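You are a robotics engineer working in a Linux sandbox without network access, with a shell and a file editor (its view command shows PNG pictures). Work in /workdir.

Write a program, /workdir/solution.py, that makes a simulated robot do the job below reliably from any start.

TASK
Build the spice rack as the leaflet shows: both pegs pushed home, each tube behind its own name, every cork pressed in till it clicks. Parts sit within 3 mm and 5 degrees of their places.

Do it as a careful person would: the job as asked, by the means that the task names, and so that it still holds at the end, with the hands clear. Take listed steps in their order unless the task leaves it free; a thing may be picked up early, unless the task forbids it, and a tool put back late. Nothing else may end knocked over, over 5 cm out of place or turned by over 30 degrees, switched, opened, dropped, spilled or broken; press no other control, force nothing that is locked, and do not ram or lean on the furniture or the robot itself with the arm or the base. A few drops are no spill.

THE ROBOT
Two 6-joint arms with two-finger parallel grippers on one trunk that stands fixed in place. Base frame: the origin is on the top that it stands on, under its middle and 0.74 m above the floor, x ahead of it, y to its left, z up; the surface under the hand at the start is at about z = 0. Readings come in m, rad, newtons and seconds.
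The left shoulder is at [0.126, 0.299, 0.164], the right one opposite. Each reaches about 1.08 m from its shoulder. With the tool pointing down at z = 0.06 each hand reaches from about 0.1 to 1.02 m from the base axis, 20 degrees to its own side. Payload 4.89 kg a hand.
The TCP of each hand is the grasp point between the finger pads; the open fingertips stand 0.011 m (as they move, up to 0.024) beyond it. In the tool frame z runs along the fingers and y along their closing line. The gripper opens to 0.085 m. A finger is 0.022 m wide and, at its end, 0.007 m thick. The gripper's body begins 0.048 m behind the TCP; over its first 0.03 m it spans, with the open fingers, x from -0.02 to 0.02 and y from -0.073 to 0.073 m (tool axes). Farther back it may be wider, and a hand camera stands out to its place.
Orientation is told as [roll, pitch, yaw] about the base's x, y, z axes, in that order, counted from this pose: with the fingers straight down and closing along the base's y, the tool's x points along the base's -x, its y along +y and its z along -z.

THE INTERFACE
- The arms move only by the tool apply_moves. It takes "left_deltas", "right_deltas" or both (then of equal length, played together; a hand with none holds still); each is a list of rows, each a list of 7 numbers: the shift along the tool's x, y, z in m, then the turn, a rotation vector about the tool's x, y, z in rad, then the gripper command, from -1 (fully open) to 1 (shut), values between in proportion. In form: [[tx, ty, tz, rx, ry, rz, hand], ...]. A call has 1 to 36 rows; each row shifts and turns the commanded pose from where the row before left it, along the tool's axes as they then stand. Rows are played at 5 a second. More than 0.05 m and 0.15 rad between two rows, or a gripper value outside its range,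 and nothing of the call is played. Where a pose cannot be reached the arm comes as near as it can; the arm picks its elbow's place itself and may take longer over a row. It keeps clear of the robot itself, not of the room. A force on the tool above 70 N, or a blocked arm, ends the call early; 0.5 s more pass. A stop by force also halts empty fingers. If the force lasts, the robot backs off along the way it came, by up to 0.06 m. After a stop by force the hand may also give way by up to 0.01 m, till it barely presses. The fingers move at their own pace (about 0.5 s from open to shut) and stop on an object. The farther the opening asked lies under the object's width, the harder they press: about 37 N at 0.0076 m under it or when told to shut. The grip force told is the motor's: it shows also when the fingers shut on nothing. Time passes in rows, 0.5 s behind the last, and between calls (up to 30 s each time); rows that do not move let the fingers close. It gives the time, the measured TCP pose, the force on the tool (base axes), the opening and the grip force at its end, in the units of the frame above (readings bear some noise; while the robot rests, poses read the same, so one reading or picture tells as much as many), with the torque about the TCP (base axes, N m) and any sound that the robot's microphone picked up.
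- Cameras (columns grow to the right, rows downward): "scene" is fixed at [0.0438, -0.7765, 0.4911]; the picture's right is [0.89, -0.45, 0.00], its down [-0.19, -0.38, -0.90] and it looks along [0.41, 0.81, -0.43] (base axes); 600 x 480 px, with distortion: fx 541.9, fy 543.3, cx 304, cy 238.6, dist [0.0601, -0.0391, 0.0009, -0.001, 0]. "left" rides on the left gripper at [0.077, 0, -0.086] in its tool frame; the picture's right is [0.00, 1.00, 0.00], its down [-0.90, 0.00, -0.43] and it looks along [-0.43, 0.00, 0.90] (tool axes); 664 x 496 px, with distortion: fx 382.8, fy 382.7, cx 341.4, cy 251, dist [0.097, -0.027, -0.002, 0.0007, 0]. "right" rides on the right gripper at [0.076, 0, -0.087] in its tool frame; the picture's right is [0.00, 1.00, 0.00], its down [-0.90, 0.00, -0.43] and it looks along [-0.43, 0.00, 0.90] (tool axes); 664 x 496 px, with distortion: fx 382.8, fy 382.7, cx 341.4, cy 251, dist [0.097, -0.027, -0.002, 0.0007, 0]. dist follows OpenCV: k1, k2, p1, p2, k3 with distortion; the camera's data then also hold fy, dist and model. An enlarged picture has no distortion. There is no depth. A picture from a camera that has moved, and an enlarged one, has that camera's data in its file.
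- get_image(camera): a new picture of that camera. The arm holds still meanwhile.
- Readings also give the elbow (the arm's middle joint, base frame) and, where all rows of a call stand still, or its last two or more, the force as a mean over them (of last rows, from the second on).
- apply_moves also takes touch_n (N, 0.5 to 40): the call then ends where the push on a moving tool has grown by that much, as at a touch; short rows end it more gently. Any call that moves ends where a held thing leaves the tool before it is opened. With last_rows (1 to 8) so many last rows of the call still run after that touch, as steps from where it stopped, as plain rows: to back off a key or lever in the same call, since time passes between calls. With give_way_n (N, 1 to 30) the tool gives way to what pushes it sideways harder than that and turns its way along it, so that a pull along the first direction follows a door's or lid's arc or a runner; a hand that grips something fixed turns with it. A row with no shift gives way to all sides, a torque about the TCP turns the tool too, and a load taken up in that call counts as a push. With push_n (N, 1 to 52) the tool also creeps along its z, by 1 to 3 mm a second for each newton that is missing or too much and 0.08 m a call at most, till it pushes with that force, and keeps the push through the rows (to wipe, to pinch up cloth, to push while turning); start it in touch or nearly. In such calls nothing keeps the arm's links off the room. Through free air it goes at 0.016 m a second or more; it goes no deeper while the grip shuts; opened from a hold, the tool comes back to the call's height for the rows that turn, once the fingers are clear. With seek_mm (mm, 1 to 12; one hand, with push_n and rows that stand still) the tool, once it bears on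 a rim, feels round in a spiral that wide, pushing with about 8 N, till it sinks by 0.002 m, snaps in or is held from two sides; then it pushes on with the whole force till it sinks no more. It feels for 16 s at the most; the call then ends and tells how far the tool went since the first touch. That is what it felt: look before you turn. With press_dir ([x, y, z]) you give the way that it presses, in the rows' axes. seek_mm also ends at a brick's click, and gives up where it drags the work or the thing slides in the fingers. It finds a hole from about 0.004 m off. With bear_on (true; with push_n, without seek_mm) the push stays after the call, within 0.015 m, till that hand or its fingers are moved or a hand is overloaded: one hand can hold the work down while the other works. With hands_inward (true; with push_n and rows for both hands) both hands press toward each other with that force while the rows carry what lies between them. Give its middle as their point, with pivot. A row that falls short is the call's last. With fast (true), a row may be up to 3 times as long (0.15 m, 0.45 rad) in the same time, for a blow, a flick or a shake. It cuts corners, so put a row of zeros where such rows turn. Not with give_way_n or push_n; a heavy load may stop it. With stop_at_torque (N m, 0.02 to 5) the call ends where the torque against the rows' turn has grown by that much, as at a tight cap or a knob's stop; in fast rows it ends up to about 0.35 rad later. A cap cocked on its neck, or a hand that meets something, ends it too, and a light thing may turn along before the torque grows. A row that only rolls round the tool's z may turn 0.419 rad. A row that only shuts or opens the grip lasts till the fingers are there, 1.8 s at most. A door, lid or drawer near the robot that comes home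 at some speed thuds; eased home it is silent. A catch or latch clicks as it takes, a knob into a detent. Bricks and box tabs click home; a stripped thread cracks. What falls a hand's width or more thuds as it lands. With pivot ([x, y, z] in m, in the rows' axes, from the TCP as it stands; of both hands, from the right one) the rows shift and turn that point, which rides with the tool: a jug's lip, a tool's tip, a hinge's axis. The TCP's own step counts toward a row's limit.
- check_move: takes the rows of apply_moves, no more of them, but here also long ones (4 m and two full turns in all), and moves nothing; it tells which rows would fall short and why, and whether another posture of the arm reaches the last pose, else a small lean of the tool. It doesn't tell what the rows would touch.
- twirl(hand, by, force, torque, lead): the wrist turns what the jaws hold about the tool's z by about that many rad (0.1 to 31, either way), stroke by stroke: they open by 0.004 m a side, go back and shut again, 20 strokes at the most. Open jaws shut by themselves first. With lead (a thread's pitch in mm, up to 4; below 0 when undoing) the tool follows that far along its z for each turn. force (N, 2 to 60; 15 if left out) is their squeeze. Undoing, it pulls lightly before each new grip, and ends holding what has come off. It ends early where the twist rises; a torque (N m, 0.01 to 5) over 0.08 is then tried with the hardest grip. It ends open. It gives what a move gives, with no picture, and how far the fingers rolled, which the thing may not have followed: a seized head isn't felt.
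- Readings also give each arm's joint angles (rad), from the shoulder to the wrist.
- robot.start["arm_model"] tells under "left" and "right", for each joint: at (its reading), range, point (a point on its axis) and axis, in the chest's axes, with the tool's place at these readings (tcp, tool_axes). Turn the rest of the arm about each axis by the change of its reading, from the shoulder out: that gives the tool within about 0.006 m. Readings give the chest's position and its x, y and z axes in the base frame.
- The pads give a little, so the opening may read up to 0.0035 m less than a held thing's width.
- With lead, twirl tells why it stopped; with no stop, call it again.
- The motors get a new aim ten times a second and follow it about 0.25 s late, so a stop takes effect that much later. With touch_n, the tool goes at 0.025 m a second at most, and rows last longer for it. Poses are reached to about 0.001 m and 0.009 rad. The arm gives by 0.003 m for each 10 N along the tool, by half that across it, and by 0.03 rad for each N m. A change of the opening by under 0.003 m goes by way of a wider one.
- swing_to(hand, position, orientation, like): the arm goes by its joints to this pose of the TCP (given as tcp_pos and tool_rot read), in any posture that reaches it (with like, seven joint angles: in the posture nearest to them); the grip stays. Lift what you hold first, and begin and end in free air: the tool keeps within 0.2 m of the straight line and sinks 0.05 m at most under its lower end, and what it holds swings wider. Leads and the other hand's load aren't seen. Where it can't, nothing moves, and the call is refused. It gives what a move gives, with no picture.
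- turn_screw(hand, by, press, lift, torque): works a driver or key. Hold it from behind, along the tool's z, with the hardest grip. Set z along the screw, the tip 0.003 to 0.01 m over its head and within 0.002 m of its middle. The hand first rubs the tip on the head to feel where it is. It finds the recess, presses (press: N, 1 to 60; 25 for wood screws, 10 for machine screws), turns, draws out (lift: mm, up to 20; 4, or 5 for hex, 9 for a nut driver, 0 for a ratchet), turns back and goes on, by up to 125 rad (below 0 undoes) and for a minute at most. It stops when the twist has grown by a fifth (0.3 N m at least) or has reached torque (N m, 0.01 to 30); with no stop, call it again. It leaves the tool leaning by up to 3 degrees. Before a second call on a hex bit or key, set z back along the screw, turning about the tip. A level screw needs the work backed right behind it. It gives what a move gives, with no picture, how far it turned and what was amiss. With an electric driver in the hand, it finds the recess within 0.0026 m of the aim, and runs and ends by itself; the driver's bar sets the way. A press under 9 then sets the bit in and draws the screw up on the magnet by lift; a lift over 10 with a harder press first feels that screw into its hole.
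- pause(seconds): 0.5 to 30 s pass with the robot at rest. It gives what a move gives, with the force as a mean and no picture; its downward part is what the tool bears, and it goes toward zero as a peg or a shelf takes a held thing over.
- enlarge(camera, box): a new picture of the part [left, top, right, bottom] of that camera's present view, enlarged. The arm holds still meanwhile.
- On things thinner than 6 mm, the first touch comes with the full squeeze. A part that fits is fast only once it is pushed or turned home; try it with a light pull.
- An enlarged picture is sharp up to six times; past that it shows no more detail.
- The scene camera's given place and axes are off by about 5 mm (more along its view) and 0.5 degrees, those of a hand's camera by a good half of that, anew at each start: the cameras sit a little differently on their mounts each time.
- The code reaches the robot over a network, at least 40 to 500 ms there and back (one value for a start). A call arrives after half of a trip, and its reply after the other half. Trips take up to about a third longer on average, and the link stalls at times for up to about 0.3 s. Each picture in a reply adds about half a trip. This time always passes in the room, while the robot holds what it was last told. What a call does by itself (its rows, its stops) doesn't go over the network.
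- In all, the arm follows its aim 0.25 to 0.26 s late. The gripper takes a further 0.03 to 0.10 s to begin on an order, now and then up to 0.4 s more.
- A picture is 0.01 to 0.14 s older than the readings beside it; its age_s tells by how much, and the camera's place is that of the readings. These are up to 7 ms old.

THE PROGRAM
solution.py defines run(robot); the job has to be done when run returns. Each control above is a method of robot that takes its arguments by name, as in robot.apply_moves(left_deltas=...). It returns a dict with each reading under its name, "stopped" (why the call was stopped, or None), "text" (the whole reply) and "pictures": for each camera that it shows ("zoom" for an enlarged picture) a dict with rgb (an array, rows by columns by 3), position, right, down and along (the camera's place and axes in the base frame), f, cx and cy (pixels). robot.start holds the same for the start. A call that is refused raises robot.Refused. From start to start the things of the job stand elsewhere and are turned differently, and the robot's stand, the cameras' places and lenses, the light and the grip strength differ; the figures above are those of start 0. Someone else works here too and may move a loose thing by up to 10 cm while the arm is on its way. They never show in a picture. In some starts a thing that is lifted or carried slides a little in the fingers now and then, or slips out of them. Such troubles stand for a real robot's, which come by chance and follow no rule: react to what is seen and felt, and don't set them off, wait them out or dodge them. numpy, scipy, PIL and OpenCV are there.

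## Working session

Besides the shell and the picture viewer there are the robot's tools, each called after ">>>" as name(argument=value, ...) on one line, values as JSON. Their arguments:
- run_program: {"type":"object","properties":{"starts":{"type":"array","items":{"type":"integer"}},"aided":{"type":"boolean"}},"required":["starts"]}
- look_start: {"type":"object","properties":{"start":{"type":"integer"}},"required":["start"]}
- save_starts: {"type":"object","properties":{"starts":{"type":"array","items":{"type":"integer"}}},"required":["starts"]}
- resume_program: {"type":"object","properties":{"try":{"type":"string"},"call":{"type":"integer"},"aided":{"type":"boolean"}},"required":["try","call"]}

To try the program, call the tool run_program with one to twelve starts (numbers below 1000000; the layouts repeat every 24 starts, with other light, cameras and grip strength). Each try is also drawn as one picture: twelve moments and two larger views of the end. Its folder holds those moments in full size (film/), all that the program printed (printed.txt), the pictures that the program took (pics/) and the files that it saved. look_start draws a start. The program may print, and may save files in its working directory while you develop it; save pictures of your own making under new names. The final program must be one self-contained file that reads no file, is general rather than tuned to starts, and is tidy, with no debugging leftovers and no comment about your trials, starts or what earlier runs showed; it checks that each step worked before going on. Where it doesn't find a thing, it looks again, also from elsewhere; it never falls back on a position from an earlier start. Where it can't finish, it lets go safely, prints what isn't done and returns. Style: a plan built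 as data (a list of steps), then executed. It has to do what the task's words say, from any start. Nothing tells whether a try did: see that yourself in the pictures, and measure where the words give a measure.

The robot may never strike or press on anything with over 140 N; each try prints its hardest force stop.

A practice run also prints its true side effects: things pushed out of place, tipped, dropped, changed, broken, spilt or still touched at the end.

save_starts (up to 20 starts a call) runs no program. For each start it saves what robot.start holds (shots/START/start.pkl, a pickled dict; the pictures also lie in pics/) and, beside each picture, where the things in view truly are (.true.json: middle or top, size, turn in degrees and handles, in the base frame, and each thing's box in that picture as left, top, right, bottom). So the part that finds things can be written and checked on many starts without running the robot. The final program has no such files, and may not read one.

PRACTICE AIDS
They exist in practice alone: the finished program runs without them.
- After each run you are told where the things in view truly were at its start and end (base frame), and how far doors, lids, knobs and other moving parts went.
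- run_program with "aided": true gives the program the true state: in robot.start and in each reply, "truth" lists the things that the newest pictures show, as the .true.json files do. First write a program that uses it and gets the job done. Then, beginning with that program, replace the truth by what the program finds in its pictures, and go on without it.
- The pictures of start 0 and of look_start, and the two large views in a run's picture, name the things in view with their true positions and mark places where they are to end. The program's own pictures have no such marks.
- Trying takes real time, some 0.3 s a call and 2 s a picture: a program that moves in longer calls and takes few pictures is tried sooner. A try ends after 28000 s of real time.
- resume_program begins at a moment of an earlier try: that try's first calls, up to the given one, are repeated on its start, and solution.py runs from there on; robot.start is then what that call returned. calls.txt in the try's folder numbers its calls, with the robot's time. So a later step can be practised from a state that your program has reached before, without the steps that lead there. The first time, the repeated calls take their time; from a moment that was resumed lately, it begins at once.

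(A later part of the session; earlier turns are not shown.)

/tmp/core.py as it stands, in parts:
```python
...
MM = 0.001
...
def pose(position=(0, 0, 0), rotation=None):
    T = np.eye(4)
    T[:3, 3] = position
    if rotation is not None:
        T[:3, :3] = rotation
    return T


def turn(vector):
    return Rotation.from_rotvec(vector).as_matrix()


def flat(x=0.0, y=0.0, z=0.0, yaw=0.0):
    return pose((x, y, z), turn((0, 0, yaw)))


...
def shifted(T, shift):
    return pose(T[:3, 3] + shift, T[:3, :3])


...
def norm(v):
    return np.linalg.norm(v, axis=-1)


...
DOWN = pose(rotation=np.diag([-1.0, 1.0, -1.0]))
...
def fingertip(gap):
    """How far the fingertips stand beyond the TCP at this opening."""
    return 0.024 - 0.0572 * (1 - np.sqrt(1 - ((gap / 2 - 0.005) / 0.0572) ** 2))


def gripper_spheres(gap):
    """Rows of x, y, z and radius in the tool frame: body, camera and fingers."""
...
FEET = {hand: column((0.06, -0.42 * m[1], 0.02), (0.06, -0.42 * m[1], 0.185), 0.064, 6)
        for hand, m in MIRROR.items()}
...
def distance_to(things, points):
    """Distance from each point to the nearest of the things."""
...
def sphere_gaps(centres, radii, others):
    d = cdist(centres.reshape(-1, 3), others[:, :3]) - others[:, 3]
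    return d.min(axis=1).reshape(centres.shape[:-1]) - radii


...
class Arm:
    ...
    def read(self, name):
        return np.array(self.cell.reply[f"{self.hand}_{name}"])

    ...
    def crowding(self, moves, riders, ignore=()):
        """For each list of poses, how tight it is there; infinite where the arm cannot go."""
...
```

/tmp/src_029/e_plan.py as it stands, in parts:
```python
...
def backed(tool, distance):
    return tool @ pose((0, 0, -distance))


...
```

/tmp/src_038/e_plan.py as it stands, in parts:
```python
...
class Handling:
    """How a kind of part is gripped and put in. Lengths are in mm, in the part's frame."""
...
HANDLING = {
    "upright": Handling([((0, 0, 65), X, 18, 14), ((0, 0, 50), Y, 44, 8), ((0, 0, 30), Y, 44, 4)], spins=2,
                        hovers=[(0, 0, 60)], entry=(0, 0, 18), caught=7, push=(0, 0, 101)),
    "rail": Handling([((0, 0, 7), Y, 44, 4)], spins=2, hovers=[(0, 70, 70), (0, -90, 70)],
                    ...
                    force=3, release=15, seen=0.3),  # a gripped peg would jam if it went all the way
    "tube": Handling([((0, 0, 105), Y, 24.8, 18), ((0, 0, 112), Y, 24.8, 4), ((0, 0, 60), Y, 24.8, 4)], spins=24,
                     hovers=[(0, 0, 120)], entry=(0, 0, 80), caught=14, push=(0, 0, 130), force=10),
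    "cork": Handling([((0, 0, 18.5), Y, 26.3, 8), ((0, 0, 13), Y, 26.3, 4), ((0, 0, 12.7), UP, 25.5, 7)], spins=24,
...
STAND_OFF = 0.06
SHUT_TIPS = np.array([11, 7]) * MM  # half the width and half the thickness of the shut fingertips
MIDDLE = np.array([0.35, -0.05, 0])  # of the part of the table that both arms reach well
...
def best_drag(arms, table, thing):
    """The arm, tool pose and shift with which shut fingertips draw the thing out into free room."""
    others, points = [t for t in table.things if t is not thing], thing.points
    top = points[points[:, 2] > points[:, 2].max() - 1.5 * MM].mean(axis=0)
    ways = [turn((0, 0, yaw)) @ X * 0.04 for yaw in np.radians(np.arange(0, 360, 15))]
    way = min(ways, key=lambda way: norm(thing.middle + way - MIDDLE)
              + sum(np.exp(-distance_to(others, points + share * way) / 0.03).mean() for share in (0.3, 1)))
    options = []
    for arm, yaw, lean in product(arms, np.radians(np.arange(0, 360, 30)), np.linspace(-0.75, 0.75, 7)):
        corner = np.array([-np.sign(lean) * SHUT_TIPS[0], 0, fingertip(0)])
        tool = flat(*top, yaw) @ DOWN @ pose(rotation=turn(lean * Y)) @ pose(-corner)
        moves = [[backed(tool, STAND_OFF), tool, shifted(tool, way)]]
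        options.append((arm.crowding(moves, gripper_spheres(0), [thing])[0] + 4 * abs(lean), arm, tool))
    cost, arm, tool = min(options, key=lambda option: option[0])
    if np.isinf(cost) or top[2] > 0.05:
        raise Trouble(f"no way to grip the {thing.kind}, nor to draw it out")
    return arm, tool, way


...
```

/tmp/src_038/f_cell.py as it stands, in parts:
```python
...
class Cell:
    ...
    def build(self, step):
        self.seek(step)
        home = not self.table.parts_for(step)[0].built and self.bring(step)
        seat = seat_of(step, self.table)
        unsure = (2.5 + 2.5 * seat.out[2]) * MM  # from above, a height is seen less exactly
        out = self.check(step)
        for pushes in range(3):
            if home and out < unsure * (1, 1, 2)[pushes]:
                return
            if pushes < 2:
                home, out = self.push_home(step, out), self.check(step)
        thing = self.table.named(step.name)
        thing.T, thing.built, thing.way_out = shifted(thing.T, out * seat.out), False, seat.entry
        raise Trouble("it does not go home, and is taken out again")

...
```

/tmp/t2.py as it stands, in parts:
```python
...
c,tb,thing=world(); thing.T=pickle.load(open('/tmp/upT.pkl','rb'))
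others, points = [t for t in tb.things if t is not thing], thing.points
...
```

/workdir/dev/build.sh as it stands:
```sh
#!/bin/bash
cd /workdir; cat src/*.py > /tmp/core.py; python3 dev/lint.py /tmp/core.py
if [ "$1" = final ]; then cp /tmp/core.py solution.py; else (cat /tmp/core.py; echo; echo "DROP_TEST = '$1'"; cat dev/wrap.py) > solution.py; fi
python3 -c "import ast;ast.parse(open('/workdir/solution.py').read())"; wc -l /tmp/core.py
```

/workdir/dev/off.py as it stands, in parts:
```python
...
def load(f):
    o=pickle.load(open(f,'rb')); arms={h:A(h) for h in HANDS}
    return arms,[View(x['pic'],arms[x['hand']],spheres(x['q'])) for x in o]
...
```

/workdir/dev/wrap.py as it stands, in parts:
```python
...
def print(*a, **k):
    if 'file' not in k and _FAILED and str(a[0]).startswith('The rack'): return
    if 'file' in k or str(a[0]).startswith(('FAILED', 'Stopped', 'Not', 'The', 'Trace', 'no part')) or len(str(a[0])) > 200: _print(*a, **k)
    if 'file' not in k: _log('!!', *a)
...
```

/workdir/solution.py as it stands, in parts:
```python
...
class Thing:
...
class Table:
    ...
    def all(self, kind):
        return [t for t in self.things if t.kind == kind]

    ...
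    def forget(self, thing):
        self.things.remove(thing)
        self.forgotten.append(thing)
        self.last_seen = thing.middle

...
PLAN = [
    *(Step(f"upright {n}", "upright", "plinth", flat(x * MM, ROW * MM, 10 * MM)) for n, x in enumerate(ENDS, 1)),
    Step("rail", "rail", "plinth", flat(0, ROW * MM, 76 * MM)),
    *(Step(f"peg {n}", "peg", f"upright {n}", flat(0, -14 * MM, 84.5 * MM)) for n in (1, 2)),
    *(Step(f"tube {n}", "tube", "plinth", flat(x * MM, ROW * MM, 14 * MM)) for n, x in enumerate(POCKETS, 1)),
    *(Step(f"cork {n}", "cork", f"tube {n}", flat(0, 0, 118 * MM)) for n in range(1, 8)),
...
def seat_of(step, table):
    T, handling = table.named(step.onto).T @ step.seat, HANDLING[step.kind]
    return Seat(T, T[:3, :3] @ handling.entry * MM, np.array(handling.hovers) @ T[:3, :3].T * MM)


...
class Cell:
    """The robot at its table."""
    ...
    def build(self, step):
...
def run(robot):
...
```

```bash
cd /workdir && python3 - <<'E'
p='src/e_plan.py'
s=open(p).read()
def rep(a,b):
    global s
    assert s.count(a)==1,a
    s=s.replace(a,b)
rep('''    "upright": Handling([((0, 0, 65), X, 18, 14), ((0, 0, 50), Y, 44, 8), ((0, 0, 30), Y, 44, 4)], spins=2,
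''','''    "upright": Handling([((0, 0, 65), X, 18, 14), ((0, 0, 50), Y, 44, 8), ((0, 0, 30), Y, 44, 4),
                         ((0, 0, 25), X, 18, 14), ((0, 0, 82), Y, 24, 4), ((0, 0, 82), X, 18, 10)], spins=2,
''')
rep('''    "tube": Handling([((0, 0, 105), Y, 24.8, 18), ((0, 0, 112), Y, 24.8, 4), ((0, 0, 60), Y, 24.8, 4)], spins=24,
''','''    "tube": Handling([((0, 0, 105), Y, 24.4, 18), ((0, 0, 112), Y, 24.4, 4), ((0, 0, 60), Y, 24.4, 4)],
                     spins=16,  # it has that many facets, and can roll in fingers that grip it between them
''')
rep('''    top = points[points[:, 2] > points[:, 2].max() - 1.5 * MM].mean(axis=0)
    ways = [turn((0, 0, yaw)) @ X * 0.04 for yaw in np.radians(np.arange(0, 360, 15))]
    way = min(ways, key=lambda way: norm(thing.middle + way - MIDDLE)
              + sum(np.exp(-distance_to(others, points + share * way) / 0.03).mean() for share in (0.3, 1)))
    options = []
    for arm, yaw, lean in product(arms, np.radians(np.arange(0, 360, 30)), np.linspace(-0.75, 0.75, 7)):
        corner = np.array([-np.sign(lean) * SHUT_TIPS[0], 0, fingertip(0)])
        tool = flat(*top, yaw) @ DOWN @ pose(rotation=turn(lean * Y)) @ pose(-corner)
        moves = [[backed(tool, STAND_OFF), tool, shifted(tool, way)]]
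        options.append((arm.crowding(moves, gripper_spheres(0), [thing])[0] + 4 * abs(lean), arm, tool))
    cost, arm, tool = min(options, key=lambda option: option[0])
    if np.isinf(cost) or top[2] > 0.05:
''','''    feet = np.vstack(list(FEET.values()))

    def hemmed_in(points):
        return np.exp(-np.minimum(distance_to(others, points), sphere_gaps(points, 0.06, feet)) / 0.03).mean()

    ways = [turn((0, 0, yaw)) @ X * 0.04 for yaw in np.radians(np.arange(0, 360, 15))]
    way = min(ways, key=lambda way: norm(thing.middle + way - MIDDLE)
              + sum(hemmed_in(points + share * way) for share in (0.3, 1)))
    face = points[points[:, 2] > points[:, 2].max() - 1.5 * MM]
    top, front = face.mean(axis=0), face[face @ way >= np.quantile(face @ way, 0.6)].mean(axis=0)
    options = []
    for arm, spot, yaw, lean in product(arms, (top, front), np.radians(np.arange(0, 360, 30)),
                                        np.linspace(-0.75, 0.75, 7)):
        corner = np.array([-np.sign(lean) * SHUT_TIPS[0], 0, fingertip(0)])
        tool = flat(*spot, yaw) @ DOWN @ pose(rotation=turn(lean * Y)) @ pose(-corner)
        cost = arm.crowding([[backed(tool, STAND_OFF), tool, shifted(tool, way)]], gripper_spheres(0), [thing])[0]
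        options.append((cost + 4 * abs(lean) + (spot is front), arm, tool))
    cost, arm, tool = min(options, key=lambda option: option[0])
    if np.isinf(cost) or top[2] > 0.05:
''')
open(p,'w').write(s)
E
python3 /tmp/t304.py; ls /tmp/found*.pkl | wc -l; nproc
(for g in "0 1 2 3 4 5" "6 7 8 9 10 11" "12 13 14 15 16 17" "18 19 20 21 22 23"; do OMP_NUM_THREADS=1 timeout 200 python3 dev/t_plan.py $g & done; wait) 2>&1 | sort -n | cut -c1-260
```

```text
[ 165.14 -329.3    22.  ] [[ 0.95 -0.    0.3   0.15]
 [ 0.3   0.   -0.95 -0.28]
 [ 0.    1.    0.    0.02]
 [ 0.    0.    0.    1.  ]]
direct None 0.5130884647369385
rest ('right', np.float64(6.33), 'tcp', array([ 155.38, -298.33,   28.97]), 'z', array([ 0.21, -0.67, -0.71]), 'x', array([ 0.21, -0.67,  0.71]), 'robot room', array([58.33, 43.87, 30.73, 30.75, 27.68]), array([74, 74, 74, 74, 63]), 'q', array([ 0.93, -0.07,  2.68,  2.07,  2.18, -0.77]))
rest ('left', np.float64(5.56), 'tcp', array([ 167.4 , -336.48,   28.97]), 'z', array([ 0.21, -0.67, -0.71]), 'x', array([-0.21,  0.67, -0.71]), 'robot room', array([36.47, 24.68, 11.07, 11.14, 11.79]), array([47, 60, 60, 60, 60]), 'q', array([ 1.25,  0.79,  1.79,  3.37,  1.56, -0.01]))
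way ('right', np.float64(5.87), 'tcp', array([ 155.38, -298.33,   28.97]), 'z', array([ 0.21, -0.67, -0.71]), 'x', array([ 0.21, -0.67,  0.71]), 'robot room', array([58.33, 43.87, 30.73, 30.75, 27.68]), array([74, 74, 74, 74, 63]), 'q', array([ 0.93, -0.07,  2.68,  2.07,  2.18, -0.77])) [ 0.28 -0.13  0.02] 3.53401780128479
drag left [ 0.16 -0.32  0.07] [ 0.  0. -1.] [0.04 0.   0.  ]
23
2
                           ~~~^^^^^^^^
                           ~~~^^^^^^^^
                           ~~~^^^^^^^^
                  ~~~~^^^^^^^^^^^^^^^^^^^^^^^^^^^
                  ~~~~^^^^^^^^^^^^^^^^^^^^^^^^^^^
                  ~~~~^^^^^^^^^^^^^^^^^^^^^^^^^^^
    F=pickle.load(open(f'/tmp/found{s}.pkl','rb')); c=C(); tb=c.table; tb.things=[Thing(*t) for t in F['things']]; tb.low,tb.high=F['low'],F['high']
    F=pickle.load(open(f'/tmp/found{s}.pkl','rb')); c=C(); tb=c.table; tb.things=[Thing(*t) for t in F['things']]; tb.low,tb.high=F['low'],F['high']
    F=pickle.load(open(f'/tmp/found{s}.pkl','rb')); c=C(); tb=c.table; tb.things=[Thing(*t) for t in F['things']]; tb.low,tb.high=F['low'],F['high']
    for s in sys.argv[1:]: sim(int(s))
    for s in sys.argv[1:]: sim(int(s))
    for s in sys.argv[1:]: sim(int(s))
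  File "/workdir/dev/t_plan.py", line 14, in sim
  File "/workdir/dev/t_plan.py", line 14, in sim
  File "/workdir/dev/t_plan.py", line 14, in sim
  File "/workdir/dev/t_plan.py", line 36, in <module>
  File "/workdir/dev/t_plan.py", line 36, in <module>
  File "/workdir/dev/t_plan.py", line 36, in <module>
0 24s uR0.1 uR0.3 rR0.4 pR0.6 pR0.6 tL0.8 tL0.3 tL0.3 tL0.3 tL0.3 tL0.3 tL0.2 cL0.2 cL0.3 cL0.3 cL0.3 cL0.5 cL1.5/8 cL1.7
FileNotFoundError: [Errno 2] No such file or directory: '/tmp/found10.pkl'
FileNotFoundError: [Errno 2] No such file or directory: '/tmp/found2.pkl'
FileNotFoundError: [Errno 2] No such file or directory: '/tmp/found23.pkl'
Traceback (most recent call last):
Traceback (most recent call last):
Traceback (most recent call last):
1 25s uR0.1 uR0.3 rR0.2 pR0.6 pR0.6 tL0.8 tL0.2 tL0.2 tL0.2 tL0.2 tL0.2 tL0.2 cL0.3 cL0.3 cL0.2 cL0.2 cL0.2 cL0.3 cL3.4/30
6 24s uR0.1 uR0.1 rR0.3 pR0.7 pR0.9 tR0.6 tL0.7 tL0.3 tL0.2 tL0.2 tL0.2 tL0.2 cL0.2 cL0.2 cL0.5 cR0.7 cR0.2 cR0.2 cL2.1/8v
7 21s uL0.1 uL0.2 rL0.3 pR1.2 pR0.9 tL0.8 tL0.3 tL0.3 tL0.3 tL0.3 tL0.3 tL0.3 cL0.3 cL0.3 cL0.3 cL0.3 cL0.4 cL0.7 cL1.0
8 15s uL0.1 uL0.2 rL0.3 pR1.1 pR0.7 tL0.8 tL0.2 tL0.3 tL0.2 tL0.3 tL0.2 tL0.2 cL0.2 cL0.3 cL0.3 cL0.3 cL0.3 cL0.4 cL0.6
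9 21s uL0.2v uL1.3/8 rL0.3 pL0.8 pL0.9 tL0.4 tL0.3 tL0.4 tL0.3 tL0.3 tL0.4 tL0.3 cL0.2 cL0.2 cL0.2 cL0.2 cL0.3 cL0.3 cL0.4
12 22s uL0.0 uL0.1 rR0.8 pR0.6 pR0.8 tR0.2 tL0.7 tL0.2 tL0.2 tL0.2 tL0.2 tL0.2 cL0.2 cL0.3 cL0.4 cR0.7 cR0.4 cR0.5 cR1.7/15
13 22s uR0.1 uR1.6/15Pr15 rR0.4 pR0.5 pR1.3/8 tL0.7v tL0.2 tL0.1 tL0.2 tL0.7/8 tL0.8/8 tL1.4/15Pl8 cL0.2 cL0.2 cL0.2 cL0.2 cR0.8 cR0.4 cR1.5/8Pr8
14 16s uL0.0 uL0.2 rL0.3 pR1.1 pR0.9 tL0.9 tL0.3 tL0.5 tL0.3 tL0.4 tL0.3 tL0.2 cL0.2 cL0.3 cL0.3 cL0.3 cL0.3 cL0.3 cR0.8
15 16s uL0.0 uL0.2 rL0.3 pR1.1 pR1.6/8 tL0.8 tL0.3 tL0.3 tL0.3 tL0.3 tL0.3 tL0.2 cL0.3 cL0.3 cL0.3 cL0.3 cL0.3 cL0.3 cL1.3/8
16 11s uR0.1 uL1.5vv rL0.3 pR1.2 pR0.8 tL0.8 tL0.3 tL0.3 tL0.3 tL0.3 tL0.3 tL0.3 cL0.3 cL0.3 cL0.2 cL0.3 cL0.2 cL0.2 cR0.7
17 11s uR0.1 uL1.0vv rL0.3 pR1.1 pR0.6 tR0.4 tL0.7 tL0.3 tL0.2 tL0.2 tL0.2 tL0.2 cL0.2 cL0.2 cL0.3 cL0.3 cL0.3 cL0.7 cR1.9/15
18 29s uL0.1 uR0.7 rR0.3 pR0.8 pL1.3 tL0.4 tL0.3 tL0.3 tL0.3 tL0.9/8 tR0.9v tR0.7 cR0.2 cR0.2 cR0.2 cR0.3 cR1.4/8 cL1.4/8 cL3.0/15
19 20s uL0.1 uL0.1 rL0.3 pL0.7 pR1.1 tL0.8 tL0.2 tL0.3 tL0.3 tL0.3 tL0.3 tL0.2 cL0.2 cL0.3 cL0.2 cL0.3 cL0.4 cL0.4 cR0.7
20 24s uL0.2 uR1.3/8 rR0.3 pR0.5 pR0.6 tR0.5 tL0.8 tL0.3 tL0.9/8 tL1.1/8 tR0.9vv tR0.6 cR0.2 cR0.2 cR0.2 cR0.2 cR0.3 cR1.4/15 cR4.2/30
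21 18s uR0.1 (stage uR3.3/135 [ 0.24 -0.11  0.02]) uL4.6/45v rL0.3 pR1.1 pR1.3/8 tL0.8 tL0.2 tL0.3 tL0.3 tL0.3 tL0.3 tL0.2 cL0.2 cL0.3 cL0.3 cL0.3 cL0.4 cL1.2 cL1.9/15
22 9s uR0.1 uR0.2 rR0.3 pR0.8 pR0.9 tL0.8 tL0.3 tL0.3 tL0.3 tL0.3 tL0.3 tL0.2 cL0.2 cL0.3 cL0.3 cL0.3 cL0.3 cL0.3 cL0.4
```

```bash
cd /workdir && grep -n -B2 -A14 "INJECT upright" runs/036_start285/log.txt | grep -v " fit " | cut -c1-130 | head -40; sed -n 118,139p runs/036_start285/calls.txt | tr '\n' ';'
cat > /tmp/mkres.py <<'E'
import pickle,base64,sys,subprocess
name,step=sys.argv[1],sys.argv[2]
rec=pickle.load(open(f'/workdir/runs/{name}/rec.pkl','rb'))
st=[r for r in rec if r[0]=='state' and r[1]==step][0]
subprocess.run(['bash','/workdir/dev/build.sh'])
open('/workdir/solution.py','a').write(f'''
import base64
_ST = _pk.loads(base64.b64decode({base64.b64encode(pickle.dumps(st))!r}))
def _setup(self):
    tb = self.table; tb.things = [Thing(*t) for t in _ST[3]]; tb.low, tb.high, self.colours = _ST[5:8]
    for a in self.arms: a.mount = _ST[4][a.hand]
    lost = min((t for t in tb.all('upright') if not t.built), key=lambda t: norm(t.middle - [.15, -.33, 0]))
    tb.forget(lost)
Cell.set_up = _setup
PLAN[:] = [s for s in PLAN if s.name == {step!r}]
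ATTEMPTS = 4
''')
E
python3 /tmp/mkres.py 039_start304 "upright 2"
```

```text
14-   call 63 t=135 right pick F=[-0.3 -0.3 -0.2] gap=0.0337
15-   call 65 t=138 right pick F=[-0.3 -0.1 -0.3] gap=0.0179
16:!! INJECT upright 1 row 25/27 at [311. 267. 144.]
17-   call 67 t=151 right travel F=[ 0.2 -1.1  6.6] gap=0.0
18-!! upright 1: the upright slipped out of the fingers
--
72-   call 118 t=269 left pick F=[ 0.3 -0.1  0.7] gap=0.0343
73-   call 120 t=273 left pick F=[ 0.7  0.3 -0.2] gap=0.0178
74:!! INJECT upright 2 row 5/18 at [ 255. -274.  136.]
75-   call 122 t=276 left travel F=[ 1.   0.9 -0.3] gap=0.0 heard: thud
76-!! upright 2: the upright slipped out of the fingers
87-stock {'plinth': 1, 'leaflet': 1, 'rail': 1, 'block': 1, 'holder': 1, 'tube': 7, 'peg': 2, 'cork': 7, 'upright': 2} [  20. -496
88-   check 138 left hand would fall short: row 26 (row 26: the arm would meet the robot's body; short by 0.013 m and 0.0 rad; ano
118 269.2 s apply_moves;119 270.4 s apply_moves;120 272.6 s apply_moves;121 273.0 s check_move;122 276.5 s apply_moves;123 277.7 s apply_moves;124 279.4 s apply_moves;125 279.8 s check_move;126 285.5 s apply_moves;127 285.9 s check_move;128 289.7 s apply_moves;129 289.9 s get_image;130 290.5 s check_move;131 293.9 s apply_moves;132 294.2 s get_image;133 294.7 s check_move;134 298.1 s apply_moves;135 298.4 s get_image;136 328.8 s check_move;137 332.8 s apply_moves;138 333.1 s check_move;139 333.5 s check_move;long lines []
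1836 /tmp/core.py
```

>>> resume_program(try="039_start304", call=103)

```text
start 304: the program ran to its end; ended at 380 s after 72 calls; force stops 0; side effects: none; picture: runs/040_start304/film.png
truly, at the start (base frame, m): slate plinth middle [0.249, 0.11, 0.012], turned -91.0 degrees; oak upright middle [0.123, -0.291, 0.051], turned 9.0 degrees; walnut peg middle [0.49, 0.245, 0.008], turned 164.0 degrees; oak upright middle [0.537, -0.26, 0.051], turned -104.0 degrees; walnut peg middle [0.484, 0.036, 0.008], turned -97.0 degrees; oak rail middle [0.384, 0.119, 0.007], turned 99.0 degrees; red pepper tube middle [0.381, 0.408, 0.073], turned -98.0 degrees; oregano tube middle [0.442, 0.427, 0.073], turned -98.0 degrees; turmeric tube middle [0.388, 0.462, 0.073], turned -98.0 degrees; cajun tube middle [0.45, 0.481, 0.073], turned -98.0 degrees; garlic tube middle [0.396, 0.515, 0.073], turned -98.0 degrees; cayenne tube middle [0.374, 0.355, 0.073], turned -98.0 degrees; curry tube middle [0.435, 0.374, 0.073], turned -98.0 degrees; cork stopper middle [0.178, -0.152, 0.013], turned 159.0 degrees; cork stopper middle [0.49, -0.035, 0.013], turned 65.0 degrees; cork stopper middle [0.195, -0.259, 0.013], turned -136.0 degrees
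truly, at the end (base frame, m): slate plinth middle [0.249, 0.11, 0.012], turned -91.0 degrees; oak upright middle [0.255, -0.049, 0.061], turned 89.0 degrees; walnut peg middle [0.49, 0.245, 0.008], turned 164.0 degrees; oak upright middle [0.263, 0.267, 0.061], turned -91.0 degrees; oak rail middle [0.384, 0.119, 0.007], turned 99.0 degrees; red pepper tube middle [0.381, 0.408, 0.073], turned -98.0 degrees; oregano tube middle [0.442, 0.427, 0.073], turned -98.0 degrees; turmeric tube middle [0.388, 0.462, 0.073], turned -98.0 degrees; cajun tube middle [0.45, 0.481, 0.073], turned -98.0 degrees; garlic tube middle [0.396, 0.515, 0.073], turned -98.0 degrees; cayenne tube middle [0.374, 0.355, 0.073], turned -98.0 degrees; curry tube middle [0.435, 0.374, 0.073], turned -98.0 degrees; cork stopper middle [0.178, -0.152, 0.013], turned 159.0 degrees; cork stopper middle [0.49, -0.035, 0.013], turned 65.0 degrees; cork stopper middle [0.195, -0.259, 0.013], turned -136.0 degrees; cork stopper middle [0.401, -0.358, 0.013], turned -77.0 degrees
The rack is built.
real 226s cpu 31s calls 72 pics 10
```

```bash
cd /workdir && grep -v "^   fit" runs/040_start304/log.txt | cut -c1-140 | head -40; python3 - <<'E'
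p='src/f_cell.py'
s=open(p).read()
a='''        seat = seat_of(step, self.table)
        unsure ='''
b='''        if step.kind == "cork" and not home:
            print(f"{step.name}: no click was heard, so it is pushed again")
        seat = seat_of(step, self.table)
        unsure ='''
assert s.count(a)==1
open(p,'w').write(s.replace(a,b))
E
bash dev/build.sh final; cp solution.py /tmp/final_041.py; diff /tmp/final_038.py solution.py; grep -c "open(\|pickle\|truth" solution.py; md5sum solution.py; ls -ld --time-style=full-iso runs/037_start290 runs/038_start3{00,05,11} | cut -c30-; ls -l --time-style=full-iso runs/038_start300/solution.py runs/038_start3{00,11}/printed.txt | cut -c30-
```

```text
== upright 2 call 0 t=216
stock {'plinth': 1, 'leaflet': 1, 'rail': 1, 'block': 1, 'holder': 1, 'tube': 7, 'upright': 2, 'peg': 2, 'cork': 7} [  20. -496.] [746. 690.
pick upright  at [ 165.5 -329.4   22. ] right cost 5.9 lean 135 call 11
   call 14 t=264 right pick F=[0.8 0.1 0.9] gap=0.0347
   call 16 t=268 right pick F=[-0.1 -0.4 -1.2] gap=0.0178
   HOLD upright v4 [ 0.2  0.3  0.1 -0.1 -4.9  3. ]
   call 21 t=276 right lead_in F=[0.7 0.  0.4] gap=0.0178
   call 26 t=285 right lead_in F=[ 0.2 -0.5  0. ] gap=0.0178 stopped in row 11 (right hand): the force on the tool changed by as much as was
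   short 0.1
pick upright  at [ 280. -180.   22.] left cost 5.3 lean 45 call 33
   call 36 t=311 left pick F=[-0.2 -1.1 -0.4] gap=0.0338
   call 38 t=314 left pick F=[ 0.  -1.1 -0.1] gap=0.0179
   HOLD upright v6 [-2.2 -0.4  0.   2.8 -0.3 -2.4]
   call 43 t=326 left lead_in F=[0.1 0.4 0.1] gap=0.0179
   call 48 t=334 left lead_in F=[-0.8 -0.1  2.4] gap=0.0179
   short 0.1
pick upright  at [ 280.  -180.    50.5] left cost 0.8 lean 0 call 52
   call 55 t=348 left pick F=[ 0.2  0.8 -0.8] gap=0.0342
   call 57 t=351 left pick F=[ 0.7 -0.6  0.1] gap=0.018
   HOLD upright v8 [-0.5  1.5 -0.   2.5  3.9  0.2]
   call 62 t=363 left lead_in F=[ 0.2  0.4 -1. ] gap=0.018
   call 67 t=370 left lead_in F=[ 0.3 -0.6  1.4] gap=0.018 stopped in row 8 (left hand): the force on the tool changed by as much as was ask
   short 0.2
   out 1.7
!! The rack is built.
long lines []
1838 /tmp/core.py
1188c1188,1189
<     "upright": Handling([((0, 0, 65), X, 18, 14), ((0, 0, 50), Y, 44, 8), ((0, 0, 30), Y, 44, 4)], spins=2,
---
>     "upright": Handling([((0, 0, 65), X, 18, 14), ((0, 0, 50), Y, 44, 8), ((0, 0, 30), Y, 44, 4),
>                          ((0, 0, 25), X, 18, 14), ((0, 0, 82), Y, 24, 4), ((0, 0, 82), X, 18, 10)], spins=2,
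1195c1196,1197
<     "tube": Handling([((0, 0, 105), Y, 24.8, 18), ((0, 0, 112), Y, 24.8, 4), ((0, 0, 60), Y, 24.8, 4)], spins=24,
---
>     "tube": Handling([((0, 0, 105), Y, 24.4, 18), ((0, 0, 112), Y, 24.4, 4), ((0, 0, 60), Y, 24.4, 4)],
>                      spins=16,  # it has that many facets, and can roll in fingers that grip it between them
1319c1321,1325
<     top = points[points[:, 2] > points[:, 2].max() - 1.5 * MM].mean(axis=0)
---
>     feet = np.vstack(list(FEET.values()))
> 
>     def hemmed_in(points):
>         return np.exp(-np.minimum(distance_to(others, points), sphere_gaps(points, 0.06, feet)) / 0.03).mean()
> 
1322c1328,1330
<               + sum(np.exp(-distance_to(others, points + share * way) / 0.03).mean() for share in (0.3, 1)))
---
>               + sum(hemmed_in(points + share * way) for share in (0.3, 1)))
>     face = points[points[:, 2] > points[:, 2].max() - 1.5 * MM]
>     top, front = face.mean(axis=0), face[face @ way >= np.quantile(face @ way, 0.6)].mean(axis=0)
1324c1332,1333
<     for arm, yaw, lean in product(arms, np.radians(np.arange(0, 360, 30)), np.linspace(-0.75, 0.75, 7)):
---
>     for arm, spot, yaw, lean in product(arms, (top, front), np.radians(np.arange(0, 360, 30)),
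>                                         np.linspace(-0.75, 0.75, 7)):
1326,1328c1335,1337
<         tool = flat(*top, yaw) @ DOWN @ pose(rotation=turn(lean * Y)) @ pose(-corner)
<         moves = [[backed(tool, STAND_OFF), tool, shifted(tool, way)]]
<         options.append((arm.crowding(moves, gripper_spheres(0), [thing])[0] + 4 * abs(lean), arm, tool))
---
>         tool = flat(*spot, yaw) @ DOWN @ pose(rotation=turn(lean * Y)) @ pose(-corner)
>         cost = arm.crowding([[backed(tool, STAND_OFF), tool, shifted(tool, way)]], gripper_spheres(0), [thing])[0]
>         options.append((cost + 4 * abs(lean) + (spot is front), arm, tool))
1768a1778,1779
>         if step.kind == "cork" and not home:
>             print(f"{step.name}: no click was heard, so it is pushed again")
0
56ec54d9a965b45e680a8833545a3e0a  solution.py
 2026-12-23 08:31:51.980942968 +0000 runs/037_start290
 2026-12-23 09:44:36.541151621 +0000 runs/038_start300
 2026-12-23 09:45:01.765152827 +0000 runs/038_start305
 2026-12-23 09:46:51.385158067 +0000 runs/038_start311
4 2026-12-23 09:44:02.469149992 +0000 runs/038_start300/printed.txt
3 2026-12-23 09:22:01.772394815 +0000 runs/038_start300/solution.py
5 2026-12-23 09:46:17.174882541 +0000 runs/038_start311/printed.txt
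```

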